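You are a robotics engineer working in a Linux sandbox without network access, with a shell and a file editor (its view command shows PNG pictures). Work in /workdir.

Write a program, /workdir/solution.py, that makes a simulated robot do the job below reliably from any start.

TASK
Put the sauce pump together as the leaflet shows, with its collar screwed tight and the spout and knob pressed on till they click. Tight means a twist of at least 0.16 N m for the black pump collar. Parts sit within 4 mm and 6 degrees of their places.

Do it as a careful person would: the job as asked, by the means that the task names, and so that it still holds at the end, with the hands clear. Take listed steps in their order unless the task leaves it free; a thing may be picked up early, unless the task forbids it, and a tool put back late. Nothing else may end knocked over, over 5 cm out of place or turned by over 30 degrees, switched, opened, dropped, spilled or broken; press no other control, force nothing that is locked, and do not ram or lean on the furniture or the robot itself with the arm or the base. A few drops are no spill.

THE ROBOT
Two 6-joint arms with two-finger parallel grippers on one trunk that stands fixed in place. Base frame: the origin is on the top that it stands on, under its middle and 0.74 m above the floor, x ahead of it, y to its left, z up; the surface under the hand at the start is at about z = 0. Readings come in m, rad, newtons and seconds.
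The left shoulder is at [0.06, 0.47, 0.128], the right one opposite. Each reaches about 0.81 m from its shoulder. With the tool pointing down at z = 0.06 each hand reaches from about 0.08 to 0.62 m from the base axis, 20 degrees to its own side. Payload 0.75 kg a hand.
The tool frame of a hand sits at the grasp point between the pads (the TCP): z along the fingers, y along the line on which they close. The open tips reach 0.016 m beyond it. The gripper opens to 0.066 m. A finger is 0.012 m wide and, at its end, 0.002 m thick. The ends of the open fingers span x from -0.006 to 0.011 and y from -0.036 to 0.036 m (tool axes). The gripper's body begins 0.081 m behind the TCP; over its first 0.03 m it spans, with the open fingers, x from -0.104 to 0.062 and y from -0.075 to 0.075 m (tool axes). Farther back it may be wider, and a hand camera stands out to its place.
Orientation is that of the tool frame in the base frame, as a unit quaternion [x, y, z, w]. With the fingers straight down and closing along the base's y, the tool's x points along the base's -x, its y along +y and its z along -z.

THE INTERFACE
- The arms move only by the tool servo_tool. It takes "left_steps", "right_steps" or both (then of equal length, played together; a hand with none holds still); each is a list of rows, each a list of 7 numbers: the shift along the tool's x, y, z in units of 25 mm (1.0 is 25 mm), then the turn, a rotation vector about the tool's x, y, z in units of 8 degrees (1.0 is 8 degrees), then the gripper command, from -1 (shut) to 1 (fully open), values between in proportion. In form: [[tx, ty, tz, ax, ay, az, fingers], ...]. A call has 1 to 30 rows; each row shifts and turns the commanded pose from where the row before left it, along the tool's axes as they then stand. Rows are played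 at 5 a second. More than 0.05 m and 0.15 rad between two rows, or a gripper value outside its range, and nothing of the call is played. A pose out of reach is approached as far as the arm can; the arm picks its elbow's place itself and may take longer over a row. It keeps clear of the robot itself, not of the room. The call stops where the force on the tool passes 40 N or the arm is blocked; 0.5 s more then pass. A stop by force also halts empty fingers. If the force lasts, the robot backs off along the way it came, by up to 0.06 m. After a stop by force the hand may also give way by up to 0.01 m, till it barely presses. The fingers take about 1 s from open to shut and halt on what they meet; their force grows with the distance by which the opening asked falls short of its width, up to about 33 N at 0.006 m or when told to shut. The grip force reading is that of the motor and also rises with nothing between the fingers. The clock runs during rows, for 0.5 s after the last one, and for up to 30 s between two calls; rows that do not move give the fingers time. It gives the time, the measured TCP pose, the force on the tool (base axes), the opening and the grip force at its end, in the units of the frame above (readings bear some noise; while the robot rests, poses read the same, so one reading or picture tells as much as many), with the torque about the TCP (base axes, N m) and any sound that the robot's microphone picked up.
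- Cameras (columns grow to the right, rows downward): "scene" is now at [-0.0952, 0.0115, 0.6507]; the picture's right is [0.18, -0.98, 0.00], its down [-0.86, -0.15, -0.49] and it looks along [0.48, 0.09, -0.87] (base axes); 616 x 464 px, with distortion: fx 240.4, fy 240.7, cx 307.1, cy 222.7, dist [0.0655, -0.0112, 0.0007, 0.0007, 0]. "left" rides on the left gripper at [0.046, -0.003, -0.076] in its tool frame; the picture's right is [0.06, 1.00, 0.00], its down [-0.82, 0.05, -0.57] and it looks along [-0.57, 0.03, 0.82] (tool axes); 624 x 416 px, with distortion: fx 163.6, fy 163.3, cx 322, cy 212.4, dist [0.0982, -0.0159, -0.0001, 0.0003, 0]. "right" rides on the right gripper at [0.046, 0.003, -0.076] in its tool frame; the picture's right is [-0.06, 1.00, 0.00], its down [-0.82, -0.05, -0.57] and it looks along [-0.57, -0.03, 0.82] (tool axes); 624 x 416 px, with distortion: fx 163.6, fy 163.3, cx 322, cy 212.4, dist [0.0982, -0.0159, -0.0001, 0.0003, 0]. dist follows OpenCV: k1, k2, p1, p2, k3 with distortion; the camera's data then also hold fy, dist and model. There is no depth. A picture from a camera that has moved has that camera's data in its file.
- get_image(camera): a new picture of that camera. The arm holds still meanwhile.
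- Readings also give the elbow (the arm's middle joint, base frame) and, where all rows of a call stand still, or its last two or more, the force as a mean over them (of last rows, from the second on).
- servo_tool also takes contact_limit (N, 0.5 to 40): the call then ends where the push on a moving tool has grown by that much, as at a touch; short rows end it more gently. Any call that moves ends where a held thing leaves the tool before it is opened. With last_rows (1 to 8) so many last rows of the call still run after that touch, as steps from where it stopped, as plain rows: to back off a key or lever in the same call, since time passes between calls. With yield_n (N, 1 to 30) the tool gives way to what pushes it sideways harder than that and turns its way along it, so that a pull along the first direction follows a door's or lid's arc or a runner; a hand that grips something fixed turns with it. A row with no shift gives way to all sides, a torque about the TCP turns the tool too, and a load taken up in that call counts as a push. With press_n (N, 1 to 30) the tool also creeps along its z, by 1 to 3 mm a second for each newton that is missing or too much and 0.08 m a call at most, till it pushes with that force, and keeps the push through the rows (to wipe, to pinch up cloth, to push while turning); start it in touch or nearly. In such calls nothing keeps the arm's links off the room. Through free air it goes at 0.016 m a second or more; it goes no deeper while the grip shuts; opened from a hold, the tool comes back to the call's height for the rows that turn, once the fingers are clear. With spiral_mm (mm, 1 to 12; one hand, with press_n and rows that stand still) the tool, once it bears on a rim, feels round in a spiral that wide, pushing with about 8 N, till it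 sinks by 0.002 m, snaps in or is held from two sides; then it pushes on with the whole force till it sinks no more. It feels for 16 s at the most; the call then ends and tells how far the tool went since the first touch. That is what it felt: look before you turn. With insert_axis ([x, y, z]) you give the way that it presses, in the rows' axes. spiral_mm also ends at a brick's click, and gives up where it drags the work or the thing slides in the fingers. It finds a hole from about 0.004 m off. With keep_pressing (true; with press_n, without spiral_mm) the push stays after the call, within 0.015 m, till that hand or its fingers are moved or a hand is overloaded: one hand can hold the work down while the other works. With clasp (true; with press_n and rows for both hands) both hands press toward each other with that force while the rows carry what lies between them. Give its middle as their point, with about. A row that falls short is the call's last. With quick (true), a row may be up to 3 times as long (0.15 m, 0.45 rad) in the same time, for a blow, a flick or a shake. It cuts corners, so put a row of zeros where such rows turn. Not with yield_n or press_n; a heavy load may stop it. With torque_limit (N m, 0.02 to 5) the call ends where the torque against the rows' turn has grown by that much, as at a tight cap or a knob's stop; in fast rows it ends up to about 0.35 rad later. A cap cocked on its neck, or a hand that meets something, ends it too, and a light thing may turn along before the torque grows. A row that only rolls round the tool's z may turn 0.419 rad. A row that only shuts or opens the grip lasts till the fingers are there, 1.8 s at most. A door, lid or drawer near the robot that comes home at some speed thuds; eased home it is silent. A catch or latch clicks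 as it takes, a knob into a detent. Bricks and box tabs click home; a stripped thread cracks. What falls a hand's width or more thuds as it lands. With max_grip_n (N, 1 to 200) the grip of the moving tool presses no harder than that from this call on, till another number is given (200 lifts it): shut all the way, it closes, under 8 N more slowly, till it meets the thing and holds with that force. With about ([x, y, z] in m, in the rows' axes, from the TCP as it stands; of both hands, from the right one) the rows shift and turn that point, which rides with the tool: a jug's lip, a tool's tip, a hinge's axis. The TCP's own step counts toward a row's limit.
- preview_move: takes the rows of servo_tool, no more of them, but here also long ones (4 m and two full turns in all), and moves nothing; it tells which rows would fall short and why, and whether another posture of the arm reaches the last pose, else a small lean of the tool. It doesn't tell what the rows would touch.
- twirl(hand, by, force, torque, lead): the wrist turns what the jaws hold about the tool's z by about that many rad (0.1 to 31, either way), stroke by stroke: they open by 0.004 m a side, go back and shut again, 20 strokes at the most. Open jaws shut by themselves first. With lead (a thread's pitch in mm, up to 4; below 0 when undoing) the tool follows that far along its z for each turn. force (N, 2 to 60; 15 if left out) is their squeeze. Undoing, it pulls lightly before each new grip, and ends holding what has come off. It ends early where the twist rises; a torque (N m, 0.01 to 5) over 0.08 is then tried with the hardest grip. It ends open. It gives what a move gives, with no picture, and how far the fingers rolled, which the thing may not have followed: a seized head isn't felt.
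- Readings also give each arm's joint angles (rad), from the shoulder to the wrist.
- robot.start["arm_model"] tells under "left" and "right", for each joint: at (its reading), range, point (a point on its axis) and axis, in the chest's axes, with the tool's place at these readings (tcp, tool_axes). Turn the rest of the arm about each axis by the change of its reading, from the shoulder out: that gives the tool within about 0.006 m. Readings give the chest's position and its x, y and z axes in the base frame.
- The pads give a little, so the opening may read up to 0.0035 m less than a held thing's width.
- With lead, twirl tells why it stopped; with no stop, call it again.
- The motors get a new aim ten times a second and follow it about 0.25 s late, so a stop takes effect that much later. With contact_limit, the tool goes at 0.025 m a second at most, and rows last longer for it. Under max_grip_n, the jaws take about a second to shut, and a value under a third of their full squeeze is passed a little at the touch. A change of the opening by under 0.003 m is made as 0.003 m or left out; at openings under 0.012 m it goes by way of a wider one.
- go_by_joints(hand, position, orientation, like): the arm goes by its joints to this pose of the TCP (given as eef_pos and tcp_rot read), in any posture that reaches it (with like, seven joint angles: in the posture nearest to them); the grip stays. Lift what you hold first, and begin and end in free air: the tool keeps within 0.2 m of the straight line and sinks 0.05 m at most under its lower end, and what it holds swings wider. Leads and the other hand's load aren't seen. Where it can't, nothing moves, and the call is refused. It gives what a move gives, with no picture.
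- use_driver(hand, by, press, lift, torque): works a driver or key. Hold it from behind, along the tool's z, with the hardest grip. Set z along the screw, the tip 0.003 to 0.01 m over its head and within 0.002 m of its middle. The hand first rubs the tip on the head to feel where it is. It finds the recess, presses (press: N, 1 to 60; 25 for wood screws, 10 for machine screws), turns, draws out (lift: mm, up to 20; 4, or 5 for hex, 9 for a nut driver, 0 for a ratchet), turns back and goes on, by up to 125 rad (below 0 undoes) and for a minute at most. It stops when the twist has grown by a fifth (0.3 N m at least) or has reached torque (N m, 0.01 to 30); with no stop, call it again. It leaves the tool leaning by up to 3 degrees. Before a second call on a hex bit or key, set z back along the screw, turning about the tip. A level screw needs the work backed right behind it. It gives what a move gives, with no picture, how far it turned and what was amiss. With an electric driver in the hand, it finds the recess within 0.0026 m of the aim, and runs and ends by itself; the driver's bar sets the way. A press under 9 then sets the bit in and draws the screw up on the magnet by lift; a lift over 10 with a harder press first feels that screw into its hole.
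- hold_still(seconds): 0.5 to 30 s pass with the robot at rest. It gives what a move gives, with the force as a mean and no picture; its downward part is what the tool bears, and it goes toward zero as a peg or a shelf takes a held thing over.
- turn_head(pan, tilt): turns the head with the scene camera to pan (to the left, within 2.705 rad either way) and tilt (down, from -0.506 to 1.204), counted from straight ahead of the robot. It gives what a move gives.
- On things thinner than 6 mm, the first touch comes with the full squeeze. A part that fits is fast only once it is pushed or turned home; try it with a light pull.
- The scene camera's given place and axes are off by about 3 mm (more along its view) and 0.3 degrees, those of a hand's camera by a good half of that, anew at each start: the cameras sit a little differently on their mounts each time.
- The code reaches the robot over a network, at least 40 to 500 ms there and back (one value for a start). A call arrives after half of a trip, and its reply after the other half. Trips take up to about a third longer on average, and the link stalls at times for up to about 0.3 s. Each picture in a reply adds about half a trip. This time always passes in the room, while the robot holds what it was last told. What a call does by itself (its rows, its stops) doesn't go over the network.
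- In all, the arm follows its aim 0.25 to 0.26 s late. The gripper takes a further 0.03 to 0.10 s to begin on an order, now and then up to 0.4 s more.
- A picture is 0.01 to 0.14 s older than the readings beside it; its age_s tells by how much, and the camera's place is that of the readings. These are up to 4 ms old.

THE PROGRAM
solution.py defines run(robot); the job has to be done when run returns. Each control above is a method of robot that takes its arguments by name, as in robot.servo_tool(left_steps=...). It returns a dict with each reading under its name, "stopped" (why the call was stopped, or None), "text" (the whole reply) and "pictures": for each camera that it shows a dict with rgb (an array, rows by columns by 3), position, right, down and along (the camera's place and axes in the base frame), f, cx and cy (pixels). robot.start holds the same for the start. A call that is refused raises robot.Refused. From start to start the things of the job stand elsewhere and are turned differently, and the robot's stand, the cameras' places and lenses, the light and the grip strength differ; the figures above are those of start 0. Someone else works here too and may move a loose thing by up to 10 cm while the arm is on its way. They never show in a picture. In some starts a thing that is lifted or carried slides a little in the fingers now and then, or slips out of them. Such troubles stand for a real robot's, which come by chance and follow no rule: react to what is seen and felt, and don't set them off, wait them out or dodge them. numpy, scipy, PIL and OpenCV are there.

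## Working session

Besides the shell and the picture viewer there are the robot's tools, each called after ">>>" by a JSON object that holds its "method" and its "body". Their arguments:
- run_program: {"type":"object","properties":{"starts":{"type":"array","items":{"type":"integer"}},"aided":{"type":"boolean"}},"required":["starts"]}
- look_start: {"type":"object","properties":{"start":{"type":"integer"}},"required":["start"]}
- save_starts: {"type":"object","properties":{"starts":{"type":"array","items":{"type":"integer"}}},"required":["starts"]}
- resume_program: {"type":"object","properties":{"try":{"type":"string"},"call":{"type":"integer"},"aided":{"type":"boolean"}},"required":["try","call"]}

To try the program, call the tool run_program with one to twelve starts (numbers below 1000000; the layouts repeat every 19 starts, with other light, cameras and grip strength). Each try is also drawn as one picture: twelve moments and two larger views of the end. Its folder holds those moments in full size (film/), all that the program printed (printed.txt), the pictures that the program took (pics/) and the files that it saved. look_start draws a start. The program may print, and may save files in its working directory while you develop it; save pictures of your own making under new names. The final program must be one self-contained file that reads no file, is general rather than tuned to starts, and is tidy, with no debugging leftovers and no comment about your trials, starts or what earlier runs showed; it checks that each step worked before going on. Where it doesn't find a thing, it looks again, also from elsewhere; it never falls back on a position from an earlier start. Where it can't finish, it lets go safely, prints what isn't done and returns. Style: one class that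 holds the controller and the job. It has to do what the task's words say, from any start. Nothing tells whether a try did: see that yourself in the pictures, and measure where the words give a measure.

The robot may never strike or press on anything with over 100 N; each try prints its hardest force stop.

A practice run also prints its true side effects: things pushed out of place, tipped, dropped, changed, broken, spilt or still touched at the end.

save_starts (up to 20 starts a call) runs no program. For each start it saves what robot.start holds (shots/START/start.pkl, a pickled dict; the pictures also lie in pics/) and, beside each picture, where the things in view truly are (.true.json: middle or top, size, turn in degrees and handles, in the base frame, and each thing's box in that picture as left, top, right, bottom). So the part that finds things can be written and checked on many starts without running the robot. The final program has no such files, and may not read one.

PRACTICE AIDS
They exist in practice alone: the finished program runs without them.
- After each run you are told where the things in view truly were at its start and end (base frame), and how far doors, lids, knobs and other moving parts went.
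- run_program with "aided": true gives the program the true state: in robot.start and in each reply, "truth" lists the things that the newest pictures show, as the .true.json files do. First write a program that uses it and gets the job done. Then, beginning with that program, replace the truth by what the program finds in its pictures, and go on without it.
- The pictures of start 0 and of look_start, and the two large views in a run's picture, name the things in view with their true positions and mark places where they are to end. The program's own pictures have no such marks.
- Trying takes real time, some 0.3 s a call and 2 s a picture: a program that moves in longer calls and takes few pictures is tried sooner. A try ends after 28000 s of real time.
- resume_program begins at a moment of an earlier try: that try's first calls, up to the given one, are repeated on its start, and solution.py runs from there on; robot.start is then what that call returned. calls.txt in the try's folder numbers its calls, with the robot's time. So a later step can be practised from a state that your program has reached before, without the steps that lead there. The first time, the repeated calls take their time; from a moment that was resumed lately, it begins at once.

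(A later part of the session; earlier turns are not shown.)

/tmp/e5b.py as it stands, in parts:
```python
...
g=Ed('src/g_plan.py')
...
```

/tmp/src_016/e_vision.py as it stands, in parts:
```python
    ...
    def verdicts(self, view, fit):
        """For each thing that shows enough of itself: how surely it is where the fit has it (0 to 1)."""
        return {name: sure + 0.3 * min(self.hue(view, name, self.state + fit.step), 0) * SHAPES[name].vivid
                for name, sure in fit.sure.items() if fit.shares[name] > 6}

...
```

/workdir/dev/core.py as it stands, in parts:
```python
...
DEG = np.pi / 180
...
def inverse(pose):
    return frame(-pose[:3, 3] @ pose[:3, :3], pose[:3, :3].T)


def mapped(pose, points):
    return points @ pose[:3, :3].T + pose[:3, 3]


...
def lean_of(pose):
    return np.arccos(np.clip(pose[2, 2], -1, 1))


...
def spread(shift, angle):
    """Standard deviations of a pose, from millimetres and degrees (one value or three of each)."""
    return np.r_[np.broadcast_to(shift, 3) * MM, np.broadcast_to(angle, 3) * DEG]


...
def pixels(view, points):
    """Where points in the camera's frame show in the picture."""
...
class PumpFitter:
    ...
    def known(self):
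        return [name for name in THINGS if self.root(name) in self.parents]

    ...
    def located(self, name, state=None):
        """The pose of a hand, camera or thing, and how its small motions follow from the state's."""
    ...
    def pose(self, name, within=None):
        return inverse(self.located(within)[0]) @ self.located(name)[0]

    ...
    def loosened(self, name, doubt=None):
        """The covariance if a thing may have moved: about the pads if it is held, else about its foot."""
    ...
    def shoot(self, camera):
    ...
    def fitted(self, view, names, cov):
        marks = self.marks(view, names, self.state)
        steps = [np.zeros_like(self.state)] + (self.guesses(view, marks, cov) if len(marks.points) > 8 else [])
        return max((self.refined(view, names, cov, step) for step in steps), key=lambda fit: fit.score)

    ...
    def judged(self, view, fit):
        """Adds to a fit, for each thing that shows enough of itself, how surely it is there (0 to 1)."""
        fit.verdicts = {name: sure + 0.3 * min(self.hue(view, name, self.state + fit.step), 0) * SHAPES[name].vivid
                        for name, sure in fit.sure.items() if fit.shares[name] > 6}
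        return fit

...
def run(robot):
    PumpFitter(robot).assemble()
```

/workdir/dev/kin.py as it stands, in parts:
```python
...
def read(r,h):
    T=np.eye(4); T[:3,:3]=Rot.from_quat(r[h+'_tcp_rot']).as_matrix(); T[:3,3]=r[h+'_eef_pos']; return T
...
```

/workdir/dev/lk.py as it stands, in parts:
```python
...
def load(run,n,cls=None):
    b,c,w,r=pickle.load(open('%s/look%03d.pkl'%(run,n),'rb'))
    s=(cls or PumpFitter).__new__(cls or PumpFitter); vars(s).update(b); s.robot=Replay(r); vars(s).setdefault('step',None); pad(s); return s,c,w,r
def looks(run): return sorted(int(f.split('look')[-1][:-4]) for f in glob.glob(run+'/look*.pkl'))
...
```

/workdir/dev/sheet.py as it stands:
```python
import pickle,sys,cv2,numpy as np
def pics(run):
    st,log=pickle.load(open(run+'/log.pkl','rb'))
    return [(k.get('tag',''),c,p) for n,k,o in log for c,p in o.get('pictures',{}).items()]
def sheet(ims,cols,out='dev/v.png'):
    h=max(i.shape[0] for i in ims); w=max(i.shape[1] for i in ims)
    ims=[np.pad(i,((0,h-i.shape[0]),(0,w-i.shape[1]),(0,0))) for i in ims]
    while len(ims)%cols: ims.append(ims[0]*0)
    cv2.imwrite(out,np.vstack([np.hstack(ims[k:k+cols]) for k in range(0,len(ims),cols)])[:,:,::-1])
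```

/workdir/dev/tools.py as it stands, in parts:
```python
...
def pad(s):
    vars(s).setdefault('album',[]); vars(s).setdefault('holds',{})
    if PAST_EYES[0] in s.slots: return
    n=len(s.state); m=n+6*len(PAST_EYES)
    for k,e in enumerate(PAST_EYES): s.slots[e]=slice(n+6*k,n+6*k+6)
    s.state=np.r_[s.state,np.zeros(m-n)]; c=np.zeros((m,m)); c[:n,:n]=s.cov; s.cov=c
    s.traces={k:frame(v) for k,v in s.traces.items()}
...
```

View /workdir/dev/v.png

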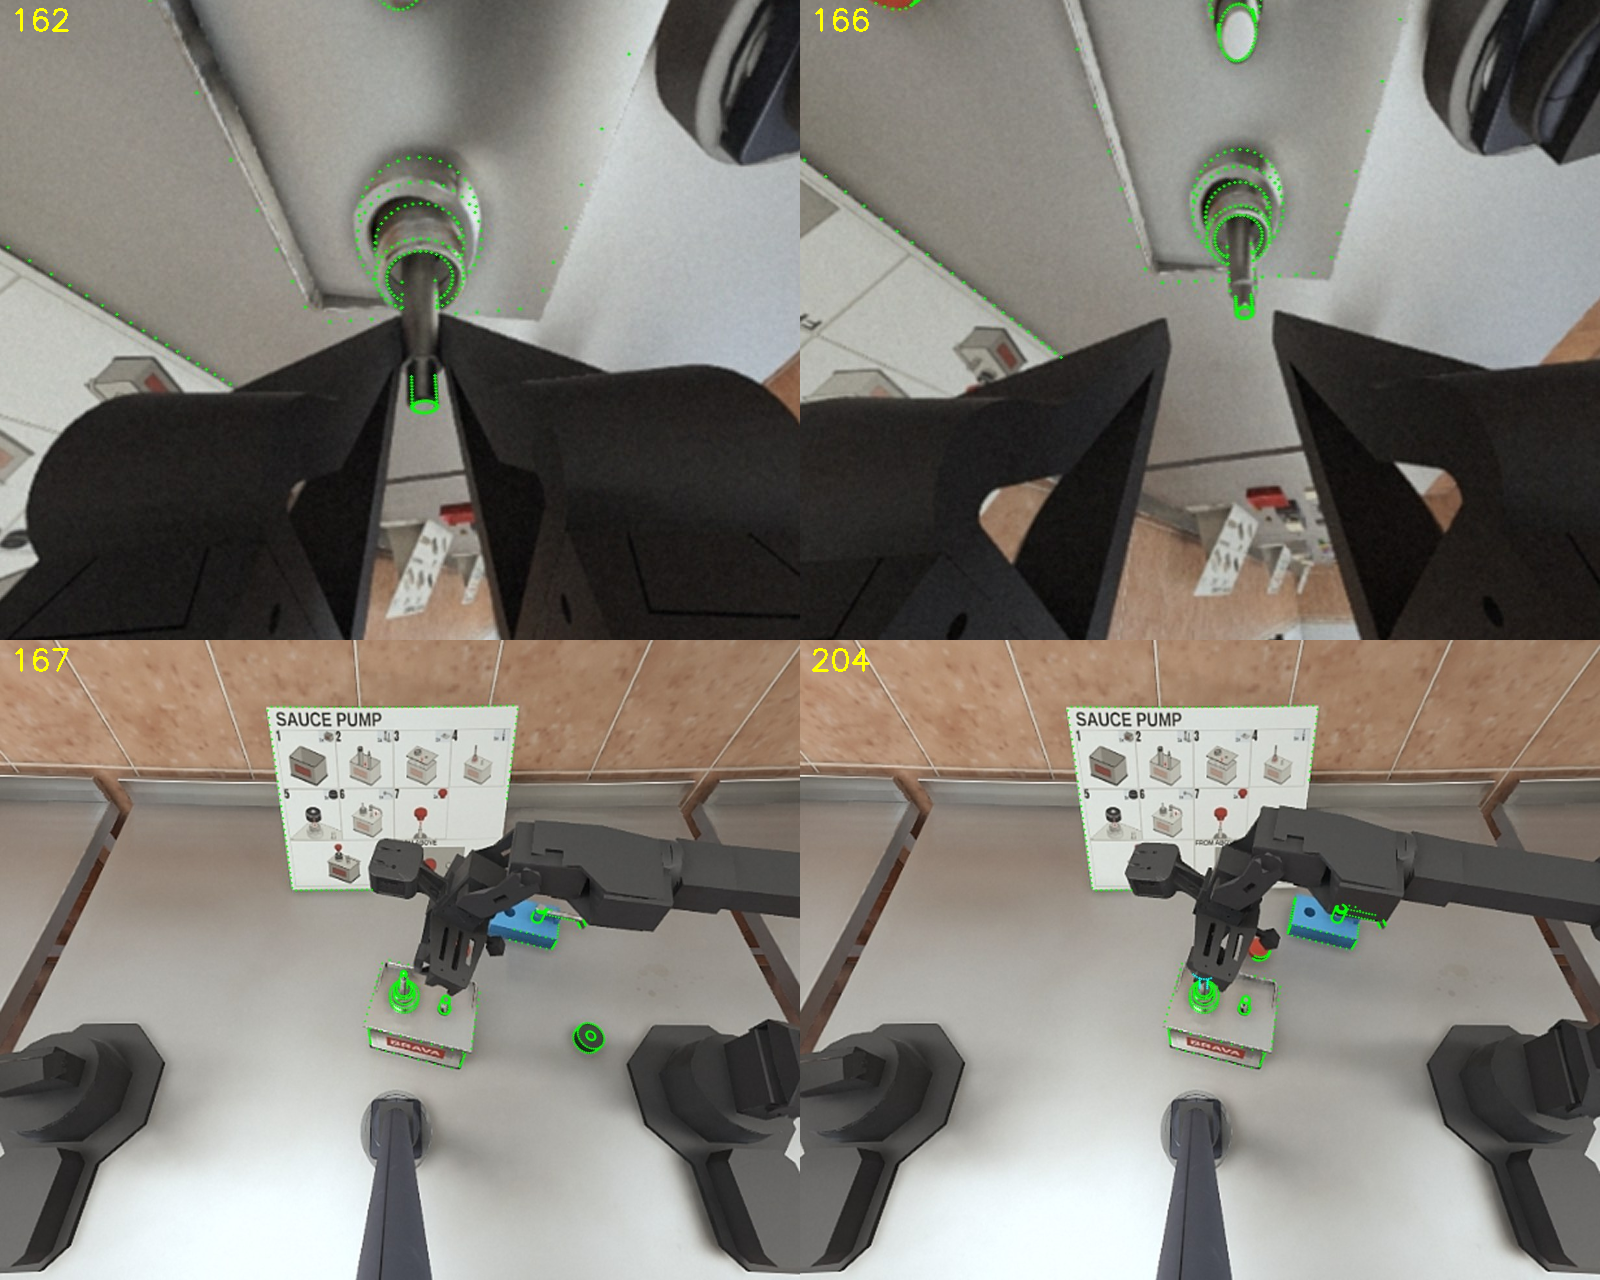

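```bash
cd /workdir && cat dev/lk.py | cut -c1-260; cat > dev/l1.py <<'EOF'
"""offline: does a loose refit reveal a cocked lid?"""
import sys; A=sys.argv[1:]; sys.argv=sys.argv[:1]
exec(open('/workdir/dev/lk.py').read().split("if __name__")[0])
import re,glob
def one(run):
    L=open(run+'/log.txt').read().split('\n'); out=[]; ns=[]; on=False; last=None
    for l in L:
        m=re.match(r' *(\d+) +\d+ +look (\w+)',l)
        if m and m[2]!='scene': last=int(m[1])
        if re.search(r' fit (plunger|collar|spout)| screw',l) or 'SPOIL collar' in l: ns.append(last)
    for n in sorted(set(filter(None,ns))):
        s,c,w,r=load(run,n); pad(s)
        if s.parents.get('lid')!='body': continue
        v=s.shoot(c); f=s.judged(v,s.fitted(v,s.known(),s.cov)); g=s.judged(v,s.fitted(v,s.known(),s.loosened('lid',spread(3,(8,8,2)))))
        P=inverse(s.located('well',s.state+g.step)[0])@s.located('lid',s.state+g.step)[0]
        out.append('%d: %.2f>%.2f d%.1f l%.1f'%(n,f.verdicts.get('lid',0),g.verdicts.get('lid',0),g.score-f.score,lean_of(P)/DEG))
    return run[5:]+'  '+' | '.join(out)
from multiprocessing import Pool
with Pool(2) as p:
    for o in p.imap(one,sorted(glob.glob('runs/03[1-7]_*/log.txt') and [f[:-8] for f in glob.glob('runs/03[1-7]_*/log.txt')])): print(o,flush=True)
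EOF
timeout 560 python3 dev/l1.py 2>&1 | tail -32 | cut -c1-200
```

```text
import sys,glob,pickle,importlib
sys.path.insert(0,'/workdir/dev')
exec(open('/workdir/dev/core.py').read()); exec(open('/workdir/dev/tools.py').read())
from sheet import sheet as tile
class Replay:
    def __init__(s,r): s.r=r
    def get_image(s,camera): return s.r
def load(run,n,cls=None):
    b,c,w,r=pickle.load(open('%s/look%03d.pkl'%(run,n),'rb'))
    s=(cls or PumpFitter).__new__(cls or PumpFitter); vars(s).update(b); s.robot=Replay(r); vars(s).setdefault('step',None); pad(s); return s,c,w,r
def looks(run): return sorted(int(f.split('look')[-1][:-4]) for f in glob.glob(run+'/look*.pkl'))
def crop(s,v,name,k=5,size=500,marks=True):
    P=mapped(inverse(s.pose(v.eye))@s.pose(name),SHAPES[name].skin); u=pixels(v,P); c=(u.min(0)+u.max(0))/2; k=min(k*2,size*0.85/max(np.ptp(u,axis=0)))
    M=np.array([[k,0,size/2-k*c[0]],[0,k,size/2-k*c[1]]]); im=cv2.warpAffine(v.rgb.astype(np.uint8),M,(size,size),flags=cv2.INTER_CUBIC)
    if marks:
        m=s.marks(v,[name],s.state)
        if len(m.points):
            for p in s.projected(v,m,s.state).places: cv2.circle(im,tuple(int(a) for a in np.round((M@[*p,1])*8)),10,(0,255,0),-1,cv2.LINE_AA,3)
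    return im
031_start64  117: 0.83>0.83 d-1.1 l0.5 | 171: 0.86>0.86 d0.4 l0.2 | 217: 0.86>0.86 d2.0 l0.5 | 348: 0.81>0.83 d1.3 l1.0
031_start65  
031_start71  122: 0.82>0.82 d1.5 l0.3 | 136: 0.72>0.73 d-0.1 l2.2 | 181: 0.70>0.69 d0.7 l1.0 | 233: 0.69>0.72 d4.8 l1.5 | 364: 0.76>0.77 d0.2 l0.8
031_start72  120: 0.81>0.82 d1.2 l0.4 | 174: 0.80>0.82 d5.9 l0.2 | 240: 0.82>0.83 d4.5 l1.5 | 367: 0.81>0.82 d2.8 l0.8
031_start73  115: 0.86>0.86 d0.8 l0.6 | 168: 0.82>0.82 d0.7 l0.3 | 212: 0.81>0.81 d-0.3 l0.8 | 333: 0.80>0.84 d3.4 l0.8
031_start74  179: 0.72>0.72 d0.1 l0.4 | 239: 0.78>0.78 d4.3 l0.8 | 284: 0.76>0.77 d4.7 l0.7 | 403: 0.76>0.77 d0.4 l0.4
032_start65  123: 0.81>0.80 d-0.3 l0.1 | 179: 0.84>0.83 d0.4 l0.5 | 222: 0.85>0.85 d2.4 l0.5 | 348: 0.87>0.88 d1.1 l0.6
032_start75  117: 0.83>0.84 d0.7 l0.2 | 126: 0.82>0.85 d0.6 l1.3 | 197: 0.87>0.87 d1.3 l0.3 | 247: 0.88>0.88 d2.2 l0.3 | 368: 0.89>0.89 d3.1 l0.4
032_start76  117: 0.85>0.85 d1.9 l0.4 | 173: 0.83>0.83 d3.7 l0.4 | 227: 0.87>0.87 d2.5 l0.2 | 350: 0.70>0.71 d0.3 l0.8
032_start77  119: 0.86>0.86 d1.3 l0.6 | 172: 0.85>0.85 d4.2 l0.0 | 218: 0.83>0.85 d5.7 l0.5 | 340: 0.87>0.88 d0.4 l0.4
032_start78  132: 0.83>0.83 d3.6 l0.3 | 189: 0.84>0.84 d0.9 l0.5 | 236: 0.84>0.84 d-0.1 l0.6 | 367: 0.83>0.86 d3.8 l0.5
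032_start79  154: 0.87>0.86 d-0.1 l0.3 | 208: 0.87>0.87 d0.8 l0.7 | 260: 0.89>0.89 d1.4 l0.3 | 379: 0.86>0.87 d1.8 l0.3
032_start80  125: 0.86>0.86 d2.0 l0.4 | 183: 0.82>0.82 d0.5 l0.3 | 228: 0.77>0.78 d2.4 l0.3 | 348: 0.81>0.82 d0.2 l0.5
032_start81  119: 0.86>0.86 d1.3 l0.8 | 171: 0.76>0.76 d2.9 l0.5 | 218: 0.77>0.77 d-0.2 l0.5 | 343: 0.88>0.88 d1.1 l0.3
033_start11  163: 0.80>0.80 d0.2 l0.3 | 219: 0.84>0.85 d0.4 l0.3 | 262: 0.81>0.81 d2.3 l0.6 | 390: 0.78>0.79 d0.0 l1.0
033_start4  175: 0.88>0.88 d0.0 l0.4 | 226: 0.78>0.79 d1.9 l0.3 | 272: 0.80>0.81 d1.0 l1.2 | 337: 0.00>0.00 d0.1 l0.2 | 372: 0.00>0.00 d-0.6 l0.2 | 429: 0.84>0.85 d1.7 l0.3 | 550: 0.83>0.84 d1.7 l1.0 
033_start6  151: 0.00>0.00 d1.9 l0.4
033_start9  150: 0.00>0.00 d0.2 l0.5
034_start12  166: 0.00>0.00 d0.5 l0.4 | 234: 0.84>0.84 d0.5 l0.5 | 315: 0.86>0.87 d-0.1 l0.3 | 437: 0.85>0.87 d2.9 l0.5 | 453: 0.87>0.88 d0.8 l0.5 | 467: 0.83>0.84 d1.2 l0.7
034_start14  135: 0.00>0.00 d-0.3 l0.1 | 152: 0.00>0.00 d0.3 l0.1 | 165: 0.00>0.00 d-0.4 l0.1 | 178: 0.00>0.00 d1.0 l0.1 | 191: 0.00>0.00 d0.0 l0.1 | 204: 0.00>0.00 d0.2 l0.1 | 221: 0.00>0.00 d-0.5 l0
034_start6  130: 0.00>0.00 d-0.0 l0.5 | 195: 0.88>0.88 d-0.1 l0.3 | 207: 0.00>0.00 d0.3 l0.2 | 253: 0.00>0.00 d-0.7 l0.2 | 324: 0.85>0.86 d0.6 l0.5 | 442: 0.89>0.89 d0.4 l0.4
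034_start9  
037_start1  159: 0.00>0.00 d0.1 l0.5 | 200: 0.87>0.87 d1.3 l0.9 | 254: 0.75>0.76 d2.2 l0.1 | 301: 0.74>0.73 d-3.8 l0.2 | 422: 0.83>0.84 d2.1 l0.5 | 436: 0.80>0.80 d1.1 l2.4 | 478: 0.00>0.00 d-0.3 l0.5
037_start17  120: 0.82>0.82 d1.7 l0.5 | 172: 0.86>0.86 d0.5 l0.2 | 220: 0.87>0.87 d0.8 l0.9 | 343: 0.83>0.83 d-1.2 l0.5 | 357: 0.00>0.00 d0.5 l0.5 | 378: 0.00>0.00 d0.0 l0.4 | 393: 0.00>0.00 d1.0 l0.6
037_start2  170: 0.83>0.84 d-0.6 l0.8 | 197: 0.00>0.00 d0.2 l0.3 | 238: 0.00>0.00 d0.1 l0.3 | 290: 0.82>0.83 d1.1 l0.6 | 336: 0.84>0.84 d-1.9 l0.7 | 462: 0.85>0.84 d0.1 l0.4 | 476: 0.00>0.00 d0.1 l0.4
037_start3  137: 0.86>0.86 d-0.2 l0.1 | 192: 0.86>0.86 d0.6 l1.1 | 238: 0.90>0.90 d0.3 l0.4 | 359: 0.87>0.88 d1.0 l0.3 | 373: 0.79>0.86 d-0.2 l2.8 | 400: 0.73>0.76 d4.3 l1.4 | 427: 0.83>0.84 d0.2 l0.5
037_start4  114: 0.86>0.87 d0.8 l0.4 | 166: 0.68>0.83 d20.1 l13.4 | 178: 0.00>0.00 d-0.0 l0.8 | 255: 0.74>0.84 d12.7 l8.2 | 387: 0.72>0.83 d13.6 l9.2 | 398: 0.00>0.00 d1.1 l4.3 | 412: 0.61>0.79 d23.0 
037_start5  145: 0.81>0.84 d1.7 l0.4 | 193: 0.00>0.00 d0.3 l0.6 | 249: 0.83>0.83 d3.0 l0.1 | 300: 0.78>0.77 d-0.4 l0.6 | 421: 0.85>0.86 d-0.1 l0.2 | 433: 0.84>0.84 d0.9 l0.7
037_start6  137: 0.00>0.00 d0.1 l0.1 | 156: 0.86>0.86 d2.9 l0.5
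037_start7  160: 0.78>0.78 d2.5 l0.3 | 203: 0.83>0.84 d-0.4 l2.1 | 269: 0.79>0.79 d-1.2 l0.2 | 317: 0.77>0.77 d-0.5 l0.8 | 437: 0.74>0.76 d3.4 l0.3 | 449: 0.00>0.00 d0.0 l1.2 | 486: 0.00>0.00 d0.0 l0.
```

```bash
cd /workdir && for r in 17 3 7; do echo "== $r"; awk '/SPOILT spout/{on=1} on' runs/037_start$r/log.txt | grep -v "glide\|push\|park\|travel\| plan \|vantage\|ranked\|= fit\|!! fit\|back_off\|goals\|stopovers\|sits\|= plan {cost=inf\|doubt\|lose\|look scene" | sed 's/  */ /g; s/well:[0-9.]* //; s/leaflet:[0-9.]* //' | cut -c1-175 | awk 'NR<=42' | grep -v "^[0-9]* [0-9]* look.*| err $"; done
```

```text
== 17
360 682 SPOILT spout [([0.499, -0.178, 0.038], 54)]
360 682 fit spout
361 682 hunt spout
367 738 pick spout {cost=4.127 hand=right grasp=h-180 t15 x24 z22.4}
367 738 approach right spout [24.7 -2.6 32.2 y90 l158.9]
369 773 look right holder:0.87 spout:0.60 | err spout(23.6 -45.8 -26.5 104.0 -51.2)
371 776 look right holder:0.86 spout:0.62 | err spout(23.5 -45.7 -26.6 103.9 -50.8)
374 780 look right holder:0.79 spout:0.62 | err spout(20.7 -59.1 -26.1 100.9 -47.6)
376 782 look right holder:0.82 spout:0.51 | err spout(15.8 -62.4 -24.8 100.1 -46.6)
378 784 look right holder:0.83 spout:0.47 | err spout(15.9 -62.3 -24.8 100.1 -46.6)
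379 787 squeeze right 0 -> 0.0 23.4
379 787 !! pick Trouble('the fingers missed the spout')
379 787 let_go right
380 789 bear 0 [514.0 -228.3 30.1 y-1 l155.3] F [ 7.4 3.5 -3. ] T [-0.03 0.24 0.01] w 0.0 [('plunger', [0.293, 0.043, 0.098], 0), ('spout', [0.498, -0.178, 0.037], 50)]
381 791 squeeze right 0.021 -> 21.1 0.1
382 794 raise_hand right 0.06
383 796 fit spout
384 796 hunt spout
393 872 raise_hand right 0.06
394 905 fit spout
395 905 fit spout
396 905 fit spout
397 905 fit spout
398 905 fit spout
399 905 fit spout
400 905 fit spout
401 905 fit spout
402 905 set_down left
402 905 set_down right
403 1150 END [('well', [0.312, 0.019, 0.048], 129.0, 0), ('body', [0.312, 0.018, 0.069], -52.0, 0), ('lid', [0.311, 0.019, 0.1], -51.0, 0), ('plunger', [0.293, 0.043, 0.098], 
== 3
376 765 SPOILT spout [([0.267, -0.153, 0.041], 90)]
376 765 fit spout
377 765 hunt spout
389 871 pick spout {cost=0.0461 hand=right grasp=h165 t15 x0 z15.0}
389 871 approach right spout [0.6 -0.2 25.2 y165 l165.0]
391 890 look right holder:0.77 body:0.72 lid:0.81 plunger:0.72 collar:0.74 spout:0.59 knob:0.61 | err spout(17.6 -18.7 1.2 46.3 -79.2) holder(0.1 0.7 0.0 0.3 0.0)
391 890 on holder spout [13.4 6.4 33.5 y7 l10.8]
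393 894 look right holder:0.78 body:0.74 lid:0.79 plunger:0.71 collar:0.86 spout:0.52 | err spout(17.8 -17.4 -0.3 46.3 -80.0) holder(0.1 0.7 0.0 0.3 0.0)
393 894 on holder spout [12.3 6.5 31.2 y7 l10.0]
396 898 look right holder:0.76 body:0.72 lid:0.79 plunger:0.76 collar:0.72 spout:0.57 | err spout(19.0 -17.0 -0.6 45.3 -81.3) holder(1.1 -0.3 0.0 0.3 0.0)
396 898 on holder spout [12.0 6.5 29.9 y7 l8.7]
398 901 look right holder:0.74 body:0.65 lid:0.75 plunger:0.79 collar:0.74 spout:0.66 | err spout(6.2 -17.4 -11.5 29.9 -74.2) holder(1.1 -0.3 0.0 0.3 0.0)
398 901 on holder spout [16.0 6.0 21.6 y-8 l15.8]
400 905 look right holder:0.70 lid:0.81 spout:0.62 | err spout(5.1 -18.4 -11.0 29.9 -73.3) holder(1.1 0.3 0.0 -0.2 0.0)
400 905 on holder spout [16.9 6.9 22.7 y-9 l16.7]
401 913 squeeze right 0 -> 24.8 33.1
401 913 !! pick Trouble('the fingers missed the spout')
401 913 let_go right
402 915 bear 0 [286.9 -133.7 54.7 y19 l149.6] F [-2.2 -4.7 17.3] T [ 0.21 0.28 -0.06] w 24.5 [('plunger', [0.281, 0.087, 0.098], 0), ('spout', [0.267, -0.144, 0.041], 89)]
403 917 squeeze right 0.0455 -> 44.3 0.0
404 920 raise_hand right 0.06
405 922 fit spout
406 922 hunt spout
420 1038 pick spout {cost=2.551 hand=right grasp=h180 t7 x52 z22.4}
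420 1038 approach right spout [51.3 0.0 32.6 y-180 l172.5]
422 1071 look right holder:0.60 body:0.65 lid:0.79 plunger:0.71 collar:0.78 spout:0.61 | err spout(-0.5 -20.6 -6.3 31.2 -86.0) holder(8.3 -3.3 0.0 -2.1 0.0)
422 1071 on holder spout [20.3 -7.7 20.0 y-6 l4.0]
424 1074 look right holder:0.62 body:0.76 lid:0.77 collar:0.79 spout:0.56 | err spout(-0.5 -20.7 -6.5 31.3 -86.2) holder(8.4 -3.2 0.0 -2.1 0.0)
424 1074 on holder spout [20.4 -7.9 19.7 y-6 l3.8]
427 1078 look right holder:0.51 lid:0.83 spout:0.53 | err spout(-1.4 -20.6 -9.7 36.3 -111.5) holder(8.4 -3.2 0.0 -2.1 0.0)
427 1078 on holder spout [20.3 -7.9 19.7 y-6 l3.5]
428 1082 squeeze right 0 -> 0.0 26.0
== 7
452 878 SPOILT spout [([0.481, -0.216, 0.027], 125)]
452 878 fit spout
453 878 hunt spout
468 991 pick spout {cost=16.91 hand=right grasp=h-0 t173 x38 z22.4}
468 991 approach right spout [34.7 0.0 12.7 y0 l7.5]
471 1031 look right holder:0.72 spout:0.63 | err spout(8.8 8.3 -9.9 6.3 52.5)
473 1034 look right holder:0.74 spout:0.54 | err spout(8.8 8.1 -9.9 13.4 52.3)
476 1037 look right holder:0.77 spout:0.50 | err spout(8.9 11.1 -9.0 13.1 61.3)
478 1039 look right holder:0.73 spout:0.51 | err spout(9.6 7.7 -9.0 15.3 61.5)
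480 1041 look right holder:0.60 spout:0.49 | err spout(11.6 9.6 -8.9 13.6 61.5)
481 1044 squeeze right 0 -> 8.8 33.3
481 1044 raise_hand right 0.03
483 1046 look right holder:0.67 spout:0.62 | err spout(15.2 6.6 -10.1 -13.9 56.5)
483 1046 in hand spout grip pt [-0.4 5.6 12.2] axis [-0.142 -0. 0.99 ] world [484.5 -252.0 63.3 y49 l177.5]
483 1046 deliver spout .
483 1046 lower spout {base=None anchor=[240.0 -260.0 29.9 y0 l180.0] cost=14.31 hand=right}
486 1056 look right spout:0.59 | err spout(-12.1 2.9 -4.4 165.9 46.2)
486 1056 in hand spout grip pt [-2.8 4.5 7.7] axis [0.049 0.016 0.999] world [246.4 -255.4 53.5 y23 l169.2]
486 1056 !! lower Trouble('the spout has slid in the fingers')
486 1056 raise_hand right 0.0004458
487 1059 !! deliver Trouble('the spout has slid in the fingers')
487 1059 fit spout
488 1059 deliver spout .
488 1059 !! deliver Trouble('neither hand can take the spout to its place')
488 1059 fit spout
489 1059 deliver spout .
489 1059 !! deliver Trouble('neither hand can take the spout to its place')
489 1059 fit spout
490 1059 deliver spout .
490 1059 !! deliver Trouble('neither hand can take the spout to its place')
490 1059 fit spout
491 1059 deliver spout .
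491 1059 !! deliver Trouble('neither hand can take the spout to its place')
491 1059 fit spout
492 1059 deliver spout .
492 1059 !! deliver Trouble('neither hand can take the spout to its place')
492 1059 fit spout
```

```bash
cd /workdir && cat > /tmp/c.py <<'EOF'
import sys; sys.argv=['x']
exec(open('/workdir/dev/lk.py').read())
ims=[]
for run,ns in (('runs/037_start17',(365,367,369)),('runs/037_start3',(383,389,391)),('runs/037_start7',(462,468,471)),('runs/037_start4',(412,414,None)),('runs/037_start6',(156,))):
    L=looks(run)
    for n in ns:
        if n is None: continue
        n=min(L,key=lambda k:abs(k-n)); s,c,w,r=load(run,n); v=s.shoot(c); nm='plunger' if run.endswith('6') else 'spout'
        t=[t for t in r['truth'] if t['name'].endswith(nm)]
        if not t: continue
        u=pixels(v,mapped(inverse(s.pose(v.eye)),np.array(t[0]['centre']))); d=np.linalg.norm(s.pose(v.eye)[:3,3]-t[0]['centre']); k=380/(v.focal[0]*(.17 if nm=='spout' else .4)/d)
        im=cv2.warpAffine(v.rgb.astype(np.uint8),np.array([[k,0,190-k*u[0]],[0,k,190-k*u[1]]]),(380,380),flags=cv2.INTER_CUBIC); cv2.putText(im,'%s %d %s'%(run[-2:],n,c),(5,20),0,.6,(255,255,0),2); ims.append(im)
tile(ims,3,'/workdir/dev/v.png')
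EOF
python3 /tmp/c.py; for r in 17 3 7 4; do grep "= ranked\|hunt" runs/037_start$r/log.txt | sed 's/  */ /g; s/anchor=\[[^]]*\]//g; s/parent=//g' | tail -n 9 | cut -c1-200 | head -5; done
```

```text
361 682 hunt spout
363 687 = ranked {merit=0.6641 pose=[486.6 -168.8 49.2 y-86 l24.0] shown=.} {merit=0.6577 pose=[498.8 -173.1 35.7 y-89 l19.3] shown=.} {merit=0.6405 pose=[517.4 -178.9 20.9 y-89 l28.5] shown=.} 0.3s
365 722 = ranked {merit=0.6583 pose=[522.5 -184.5 -0.3 y-89 l4.1] shown=.} {merit=0.5971 pose=[496.3 -172.4 39.5 y-158 l100.4] shown=.} {merit=0.5664 pose=[528.7 -202.2 1.9 y-165 l9.8] shown=.} 1.8s
367 738 = ranked {merit=0.6908 pose=[525.1 -185.1 -0.8 y-90 l3.5] shown=.} {merit=0.625 pose=[517.7 -179.0 13.4 y-82 l20.8] shown=.} {merit=0.5916 pose=[528.8 -202.1 0.8 y-164 l11.2] shown=.} 1.8s
384 796 hunt spout
412 978 = ranked {merit=0.6399 pose=[286.1 -132.4 27.8 y-100 l7.5] shown=.} {merit=0.6131 pose=[258.4 -31.9 0.1 y-14 l8.7] shown=.} {merit=0.5821 pose=[254.7 -32.2 27.8 y-149 l172.7] shown=.} 2.1s
414 994 = ranked {merit=0.6213 pose=[259.1 -29.5 -2.5 y-14 l8.3] shown=.} {merit=0.6189 pose=[291.8 -119.2 48.3 y-150 l117.5] shown=.} {merit=0.6178 pose=[290.5 -133.5 31.4 y-102 l12.7] shown=.} 2.1s
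417 1016 = ranked {merit=0.6514 pose=[282.5 -131.3 20.1 y-101 l8.8] shown=.} {merit=0.6509 pose=[291.1 -118.5 48.0 y-146 l113.1] shown=.} {merit=0.639 pose=[279.9 -131.9 18.4 y-112 l4.9] shown=.} 3.5s
420 1038 = ranked {merit=0.6578 pose=[280.1 -128.8 20.2 y-113 l4.3] shown=.} {merit=0.6192 pose=[268.1 -31.8 -1.8 y-100 l8.3] shown=.} {merit=0.6012 pose=[334.8 -20.2 27.3 y156 l174.7] shown=.} 4.4s
433 1091 hunt spout
168 351 = ranked {merit=0.7106 pose=[376.0 -153.7 10.3 y-100 l88.6] shown=.} {merit=0.706 pose=[244.1 -121.9 9.0 y74 l86.5] shown=.} {merit=0.624 pose=[449.8 -142.8 9.5 y-83 l88.8] shown=.} 2.3s
170 363 = ranked {merit=0.7398 pose=[377.7 -155.2 9.9 y-101 l90.1] shown=.} {merit=0.6821 pose=[244.1 -122.7 8.2 y72 l84.3] shown=.} {merit=0.6229 pose=[243.3 -120.0 10.5 y72 l94.2] shown=.} 2.8s
453 878 hunt spout
455 882 = ranked {merit=0.646 pose=[511.6 -251.9 8.8 y86 l87.3] shown=.} {merit=0.6447 pose=[428.8 -235.0 86.0 y87 l55.4] shown=.} {merit=0.6421 pose=[484.4 -242.5 32.9 y91 l64.7] shown=.} 0.3s
457 918 = ranked {merit=0.6077 pose=[486.8 -243.4 29.8 y94 l61.1] shown=.} {merit=0.6017 pose=[513.4 -253.9 6.8 y86 l88.0] shown=.} {merit=0.5885 pose=[446.1 -68.8 29.6 y-8 l176.9] shown=.} 1.6s
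182 387 hunt collar
184 394 = ranked {merit=0.7519 pose=[151.5 -266.9 -0.4 y-46 l1.0] shown=.} {merit=0.6954 pose=[151.0 -266.3 20.0 y123 l178.1] shown=.} {merit=0.6506 pose=[147.3 -262.1 27.4 y132 l157.8] shown=.} 0.5s
187 413 = ranked {merit=0.768 pose=[151.1 -267.2 0.3 y150 l0.5] shown=.} {merit=0.6709 pose=[151.0 -266.6 19.9 y103 l178.2] shown=.} {merit=0.6242 pose=[148.0 -263.2 21.0 y136 l157.1] shown=.} 2.5s
189 427 = ranked {merit=0.805 pose=[151.0 -266.9 0.4 y151 l0.6] shown=.} {merit=0.6973 pose=[150.9 -266.3 20.2 y61 l178.0] shown=.} {merit=0.6782 pose=[138.4 -269.1 20.5 y100 l99.3] shown=.} 3.7s
404 861 hunt spout
```

View /workdir/dev/v.png

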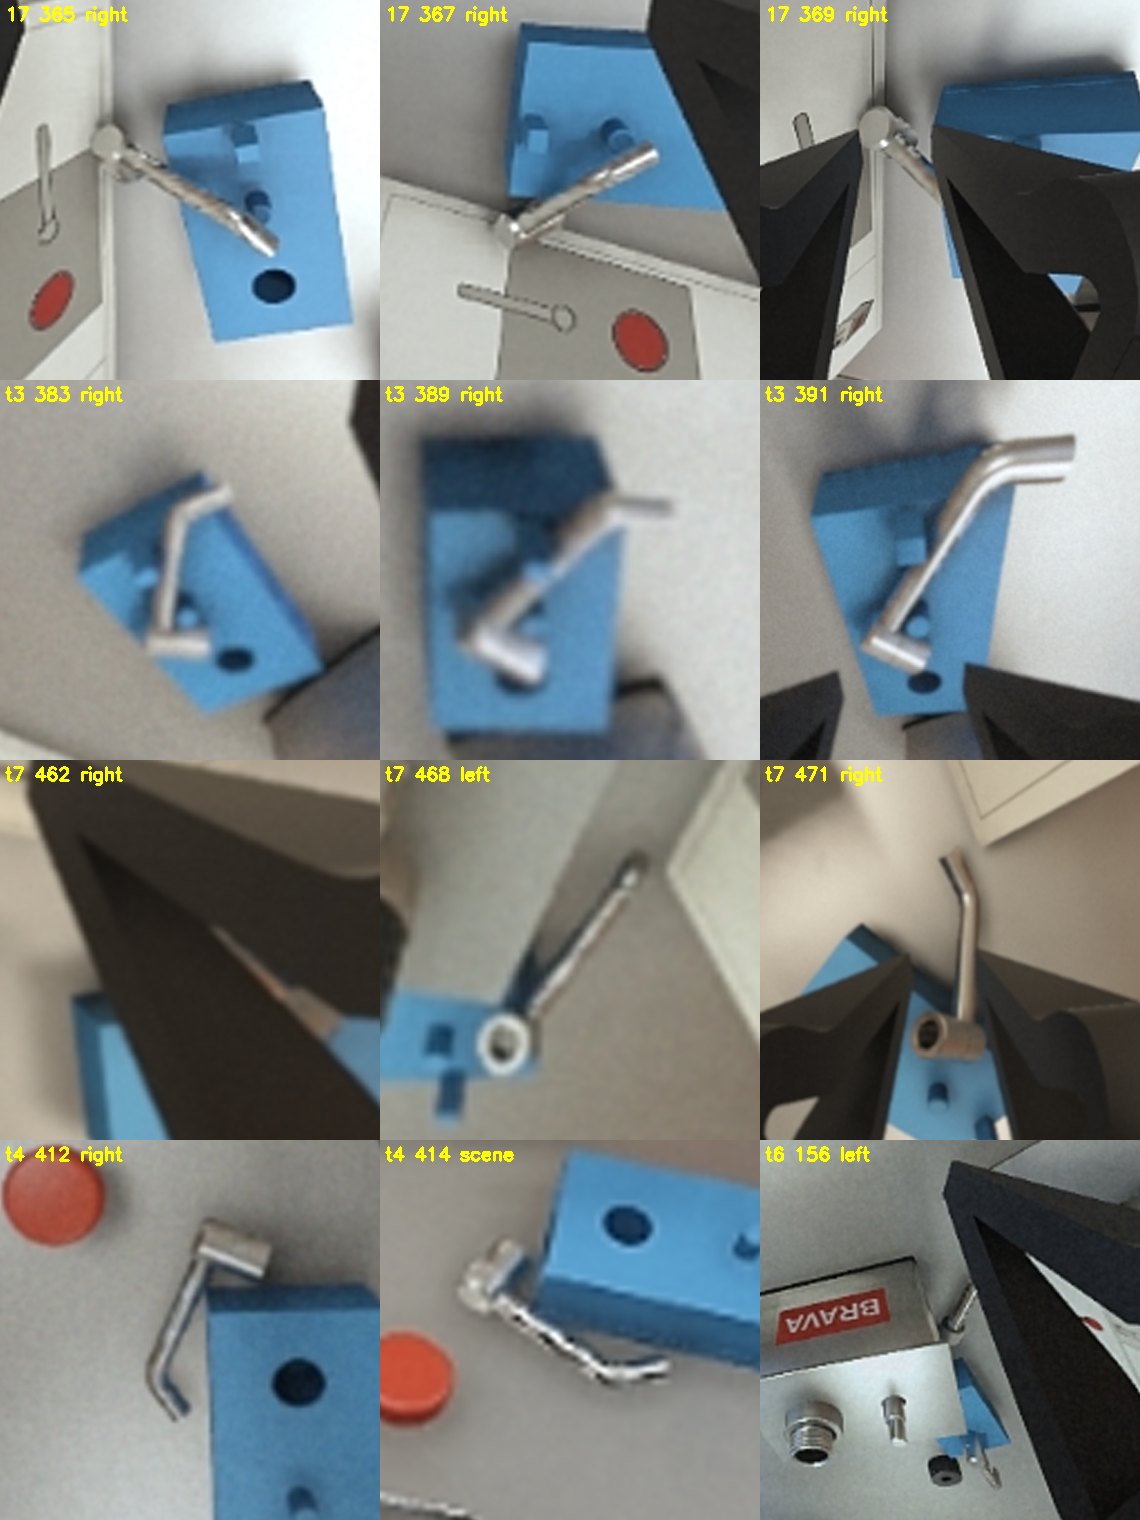

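```bash
cd /workdir && cat dev/h1.py | cut -c1-240; grep -c " hunt " runs/03[1-7]_*/log.txt | grep -v ":0" | tr '\n' ' '; df -h /workdir | tail -1
```

```text
"""offline: hunt on the recorded drops. usage: h1.py [name]"""
import os; os.environ['OMP_NUM_THREADS']=os.environ['OPENBLAS_NUM_THREADS']='1'
import sys; sys.path.insert(0,'/workdir/dev')
exec(open('/workdir/dev/lk.py').read())
cv2.setNumThreads(1)
def cases():
    out=[]
    for run in sorted(glob.glob('/workdir/runs/02[34]_start*')):
        sets=json.load(open(run+'/sets.json'))
        out+=[(run,name,[sets['scene']]+ns) for name,ns in sets.items() if name!='scene' and len(ns)>=2]
    return out+[('/workdir/runs/022_start65','plunger',[159,165,168]),('/workdir/runs/031_start65','body',[40,42,45])]
def setup(case):
    run,name,ns=case; views=[]; cams=[]; truth=None
    album=[]
    for n in looks(run):
        if n<ns[0] and load(run,n)[1]=='scene':
            s,c,w,r=load(run,n); pad(s)
            if name in s.parents: s.look(c,*w); album+=s.album
    for n in ns:
        s,c,w,r=load(run,n); pad(s)
        if name in s.parents: s.lose(name)
        s.album=album; v=s.look(c); v=s.news(v,name) if c=='scene' else v; views.append(v); cams.append(s.pose(v.eye))
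        truth=next((t for t in r['truth'] if NAMES.get(t['name'])==name),truth)
    for v,cam,eye in zip(views,cams,PAST_EYES): s.put(eye,None,cam,spread(.7,.15)); v.eye=eye
    return s,views,truth
def one(case):
    run,name,ns=case; s,views,truth=setup(case); leads=[]; out=['%s %s true tilt %d z %.0f'%(run.split('/')[-1],name,truth['tilt'],truth['centre'][2]/MM)]
    near=np.r_[s.traces[name][:2,3],.2]
    for k in range(len(views)):
        t=time.time(); leads+=s.leads(views[k],name,WORKTOP if k==0 else near); t1=time.time()
        leads=s.ranked(views[:k+1],name,leads)
        def d(l): return np.linalg.norm(mapped(l.pose,np.array(CENTRE[name]))-truth['centre'])/MM
        def ok(l): return d(l)<12 and abs(lean_of(l.pose)/DEG-truth['tilt'])<15
        out.append('   %d %s'%(k,'GOOD' if ok(leads[0]) else 'bad ')+' '.join('%s%.2f/%d(%.0fmm %.0f)'%('*'*int(ok(l)),l.merit,l.shown,d(l),lean_of(l.pose)/DEG) for l in leads[:4])+' %.0f+%.0fs'%(t1-t,time.time()-t1))
    s.restore(leads[0].outcome); ims=[crop(s,v,name,size=260) for v in views]
    return '\n'.join(out),ims+[ims[0]*0]*(4-len(ims))
if __name__=='__main__':
    from multiprocessing import Pool
    C=[c for c in cases() if len(sys.argv)<2 or c[1] in sys.argv[1:] or c[0].split('/')[-1] in sys.argv[1:]]; C.sort(key=lambda c:c[1]); ims={}
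    with Pool(2) as p:
        for c,(o,im) in zip(C,p.imap(one,C)): print(o,flush=True); ims.setdefault(c[1],[]).extend(im)
    for n,im in ims.items(): tile(im,8,'/workdir/dev/h_%s.png'%n)
runs/031_start65/log.txt:1 runs/031_start73/log.txt:1 runs/031_start74/log.txt:1 runs/032_start75/log.txt:1 runs/032_start79/log.txt:2 runs/032_start80/log.txt:1 runs/033_start11/log.txt:1 runs/033_start4/log.txt:4 runs/033_start6/log.txt:21 runs/033_start9/log.txt:20 runs/034_start12/log.txt:3 runs/034_start6/log.txt:3 runs/034_start9/log.txt:1 runs/037_start1/log.txt:4 runs/037_start17/log.txt:2 runs/037_start2/log.txt:4 runs/037_start3/log.txt:4 runs/037_start4/log.txt:2 runs/037_start5/log.txt:3 runs/037_start6/log.txt:1 runs/037_start7/log.txt:2 /dev/vda        252G   12G   70G  15% /
```

```bash
cd /workdir; cmp solution.py dev/solution_22tries.py && echo same; wc -l solution.py src/*.py; ls runs | tail -5; cat dev/build.sh
```

```text
same
  1870 solution.py
   154 src/a_base.py
   338 src/b_shapes.py
    80 src/c_job.py
   199 src/d_filter.py
   366 src/e_vision.py
   191 src/f_motion.py
   184 src/g_plan.py
   375 src/h_steps.py
  3757 total
037_start3
037_start4
037_start5
037_start6
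037_start7
#!/bin/bash
# build.sh [extra files]: concatenates src (+ extras) into solution.py; dev/core.py is always the plain build
cd /workdir
cat src/*.py > dev/core.py
cat src/*.py "$@" > solution.py
python3 -c "import ast;ast.parse(open('/workdir/solution.py').read())"
```

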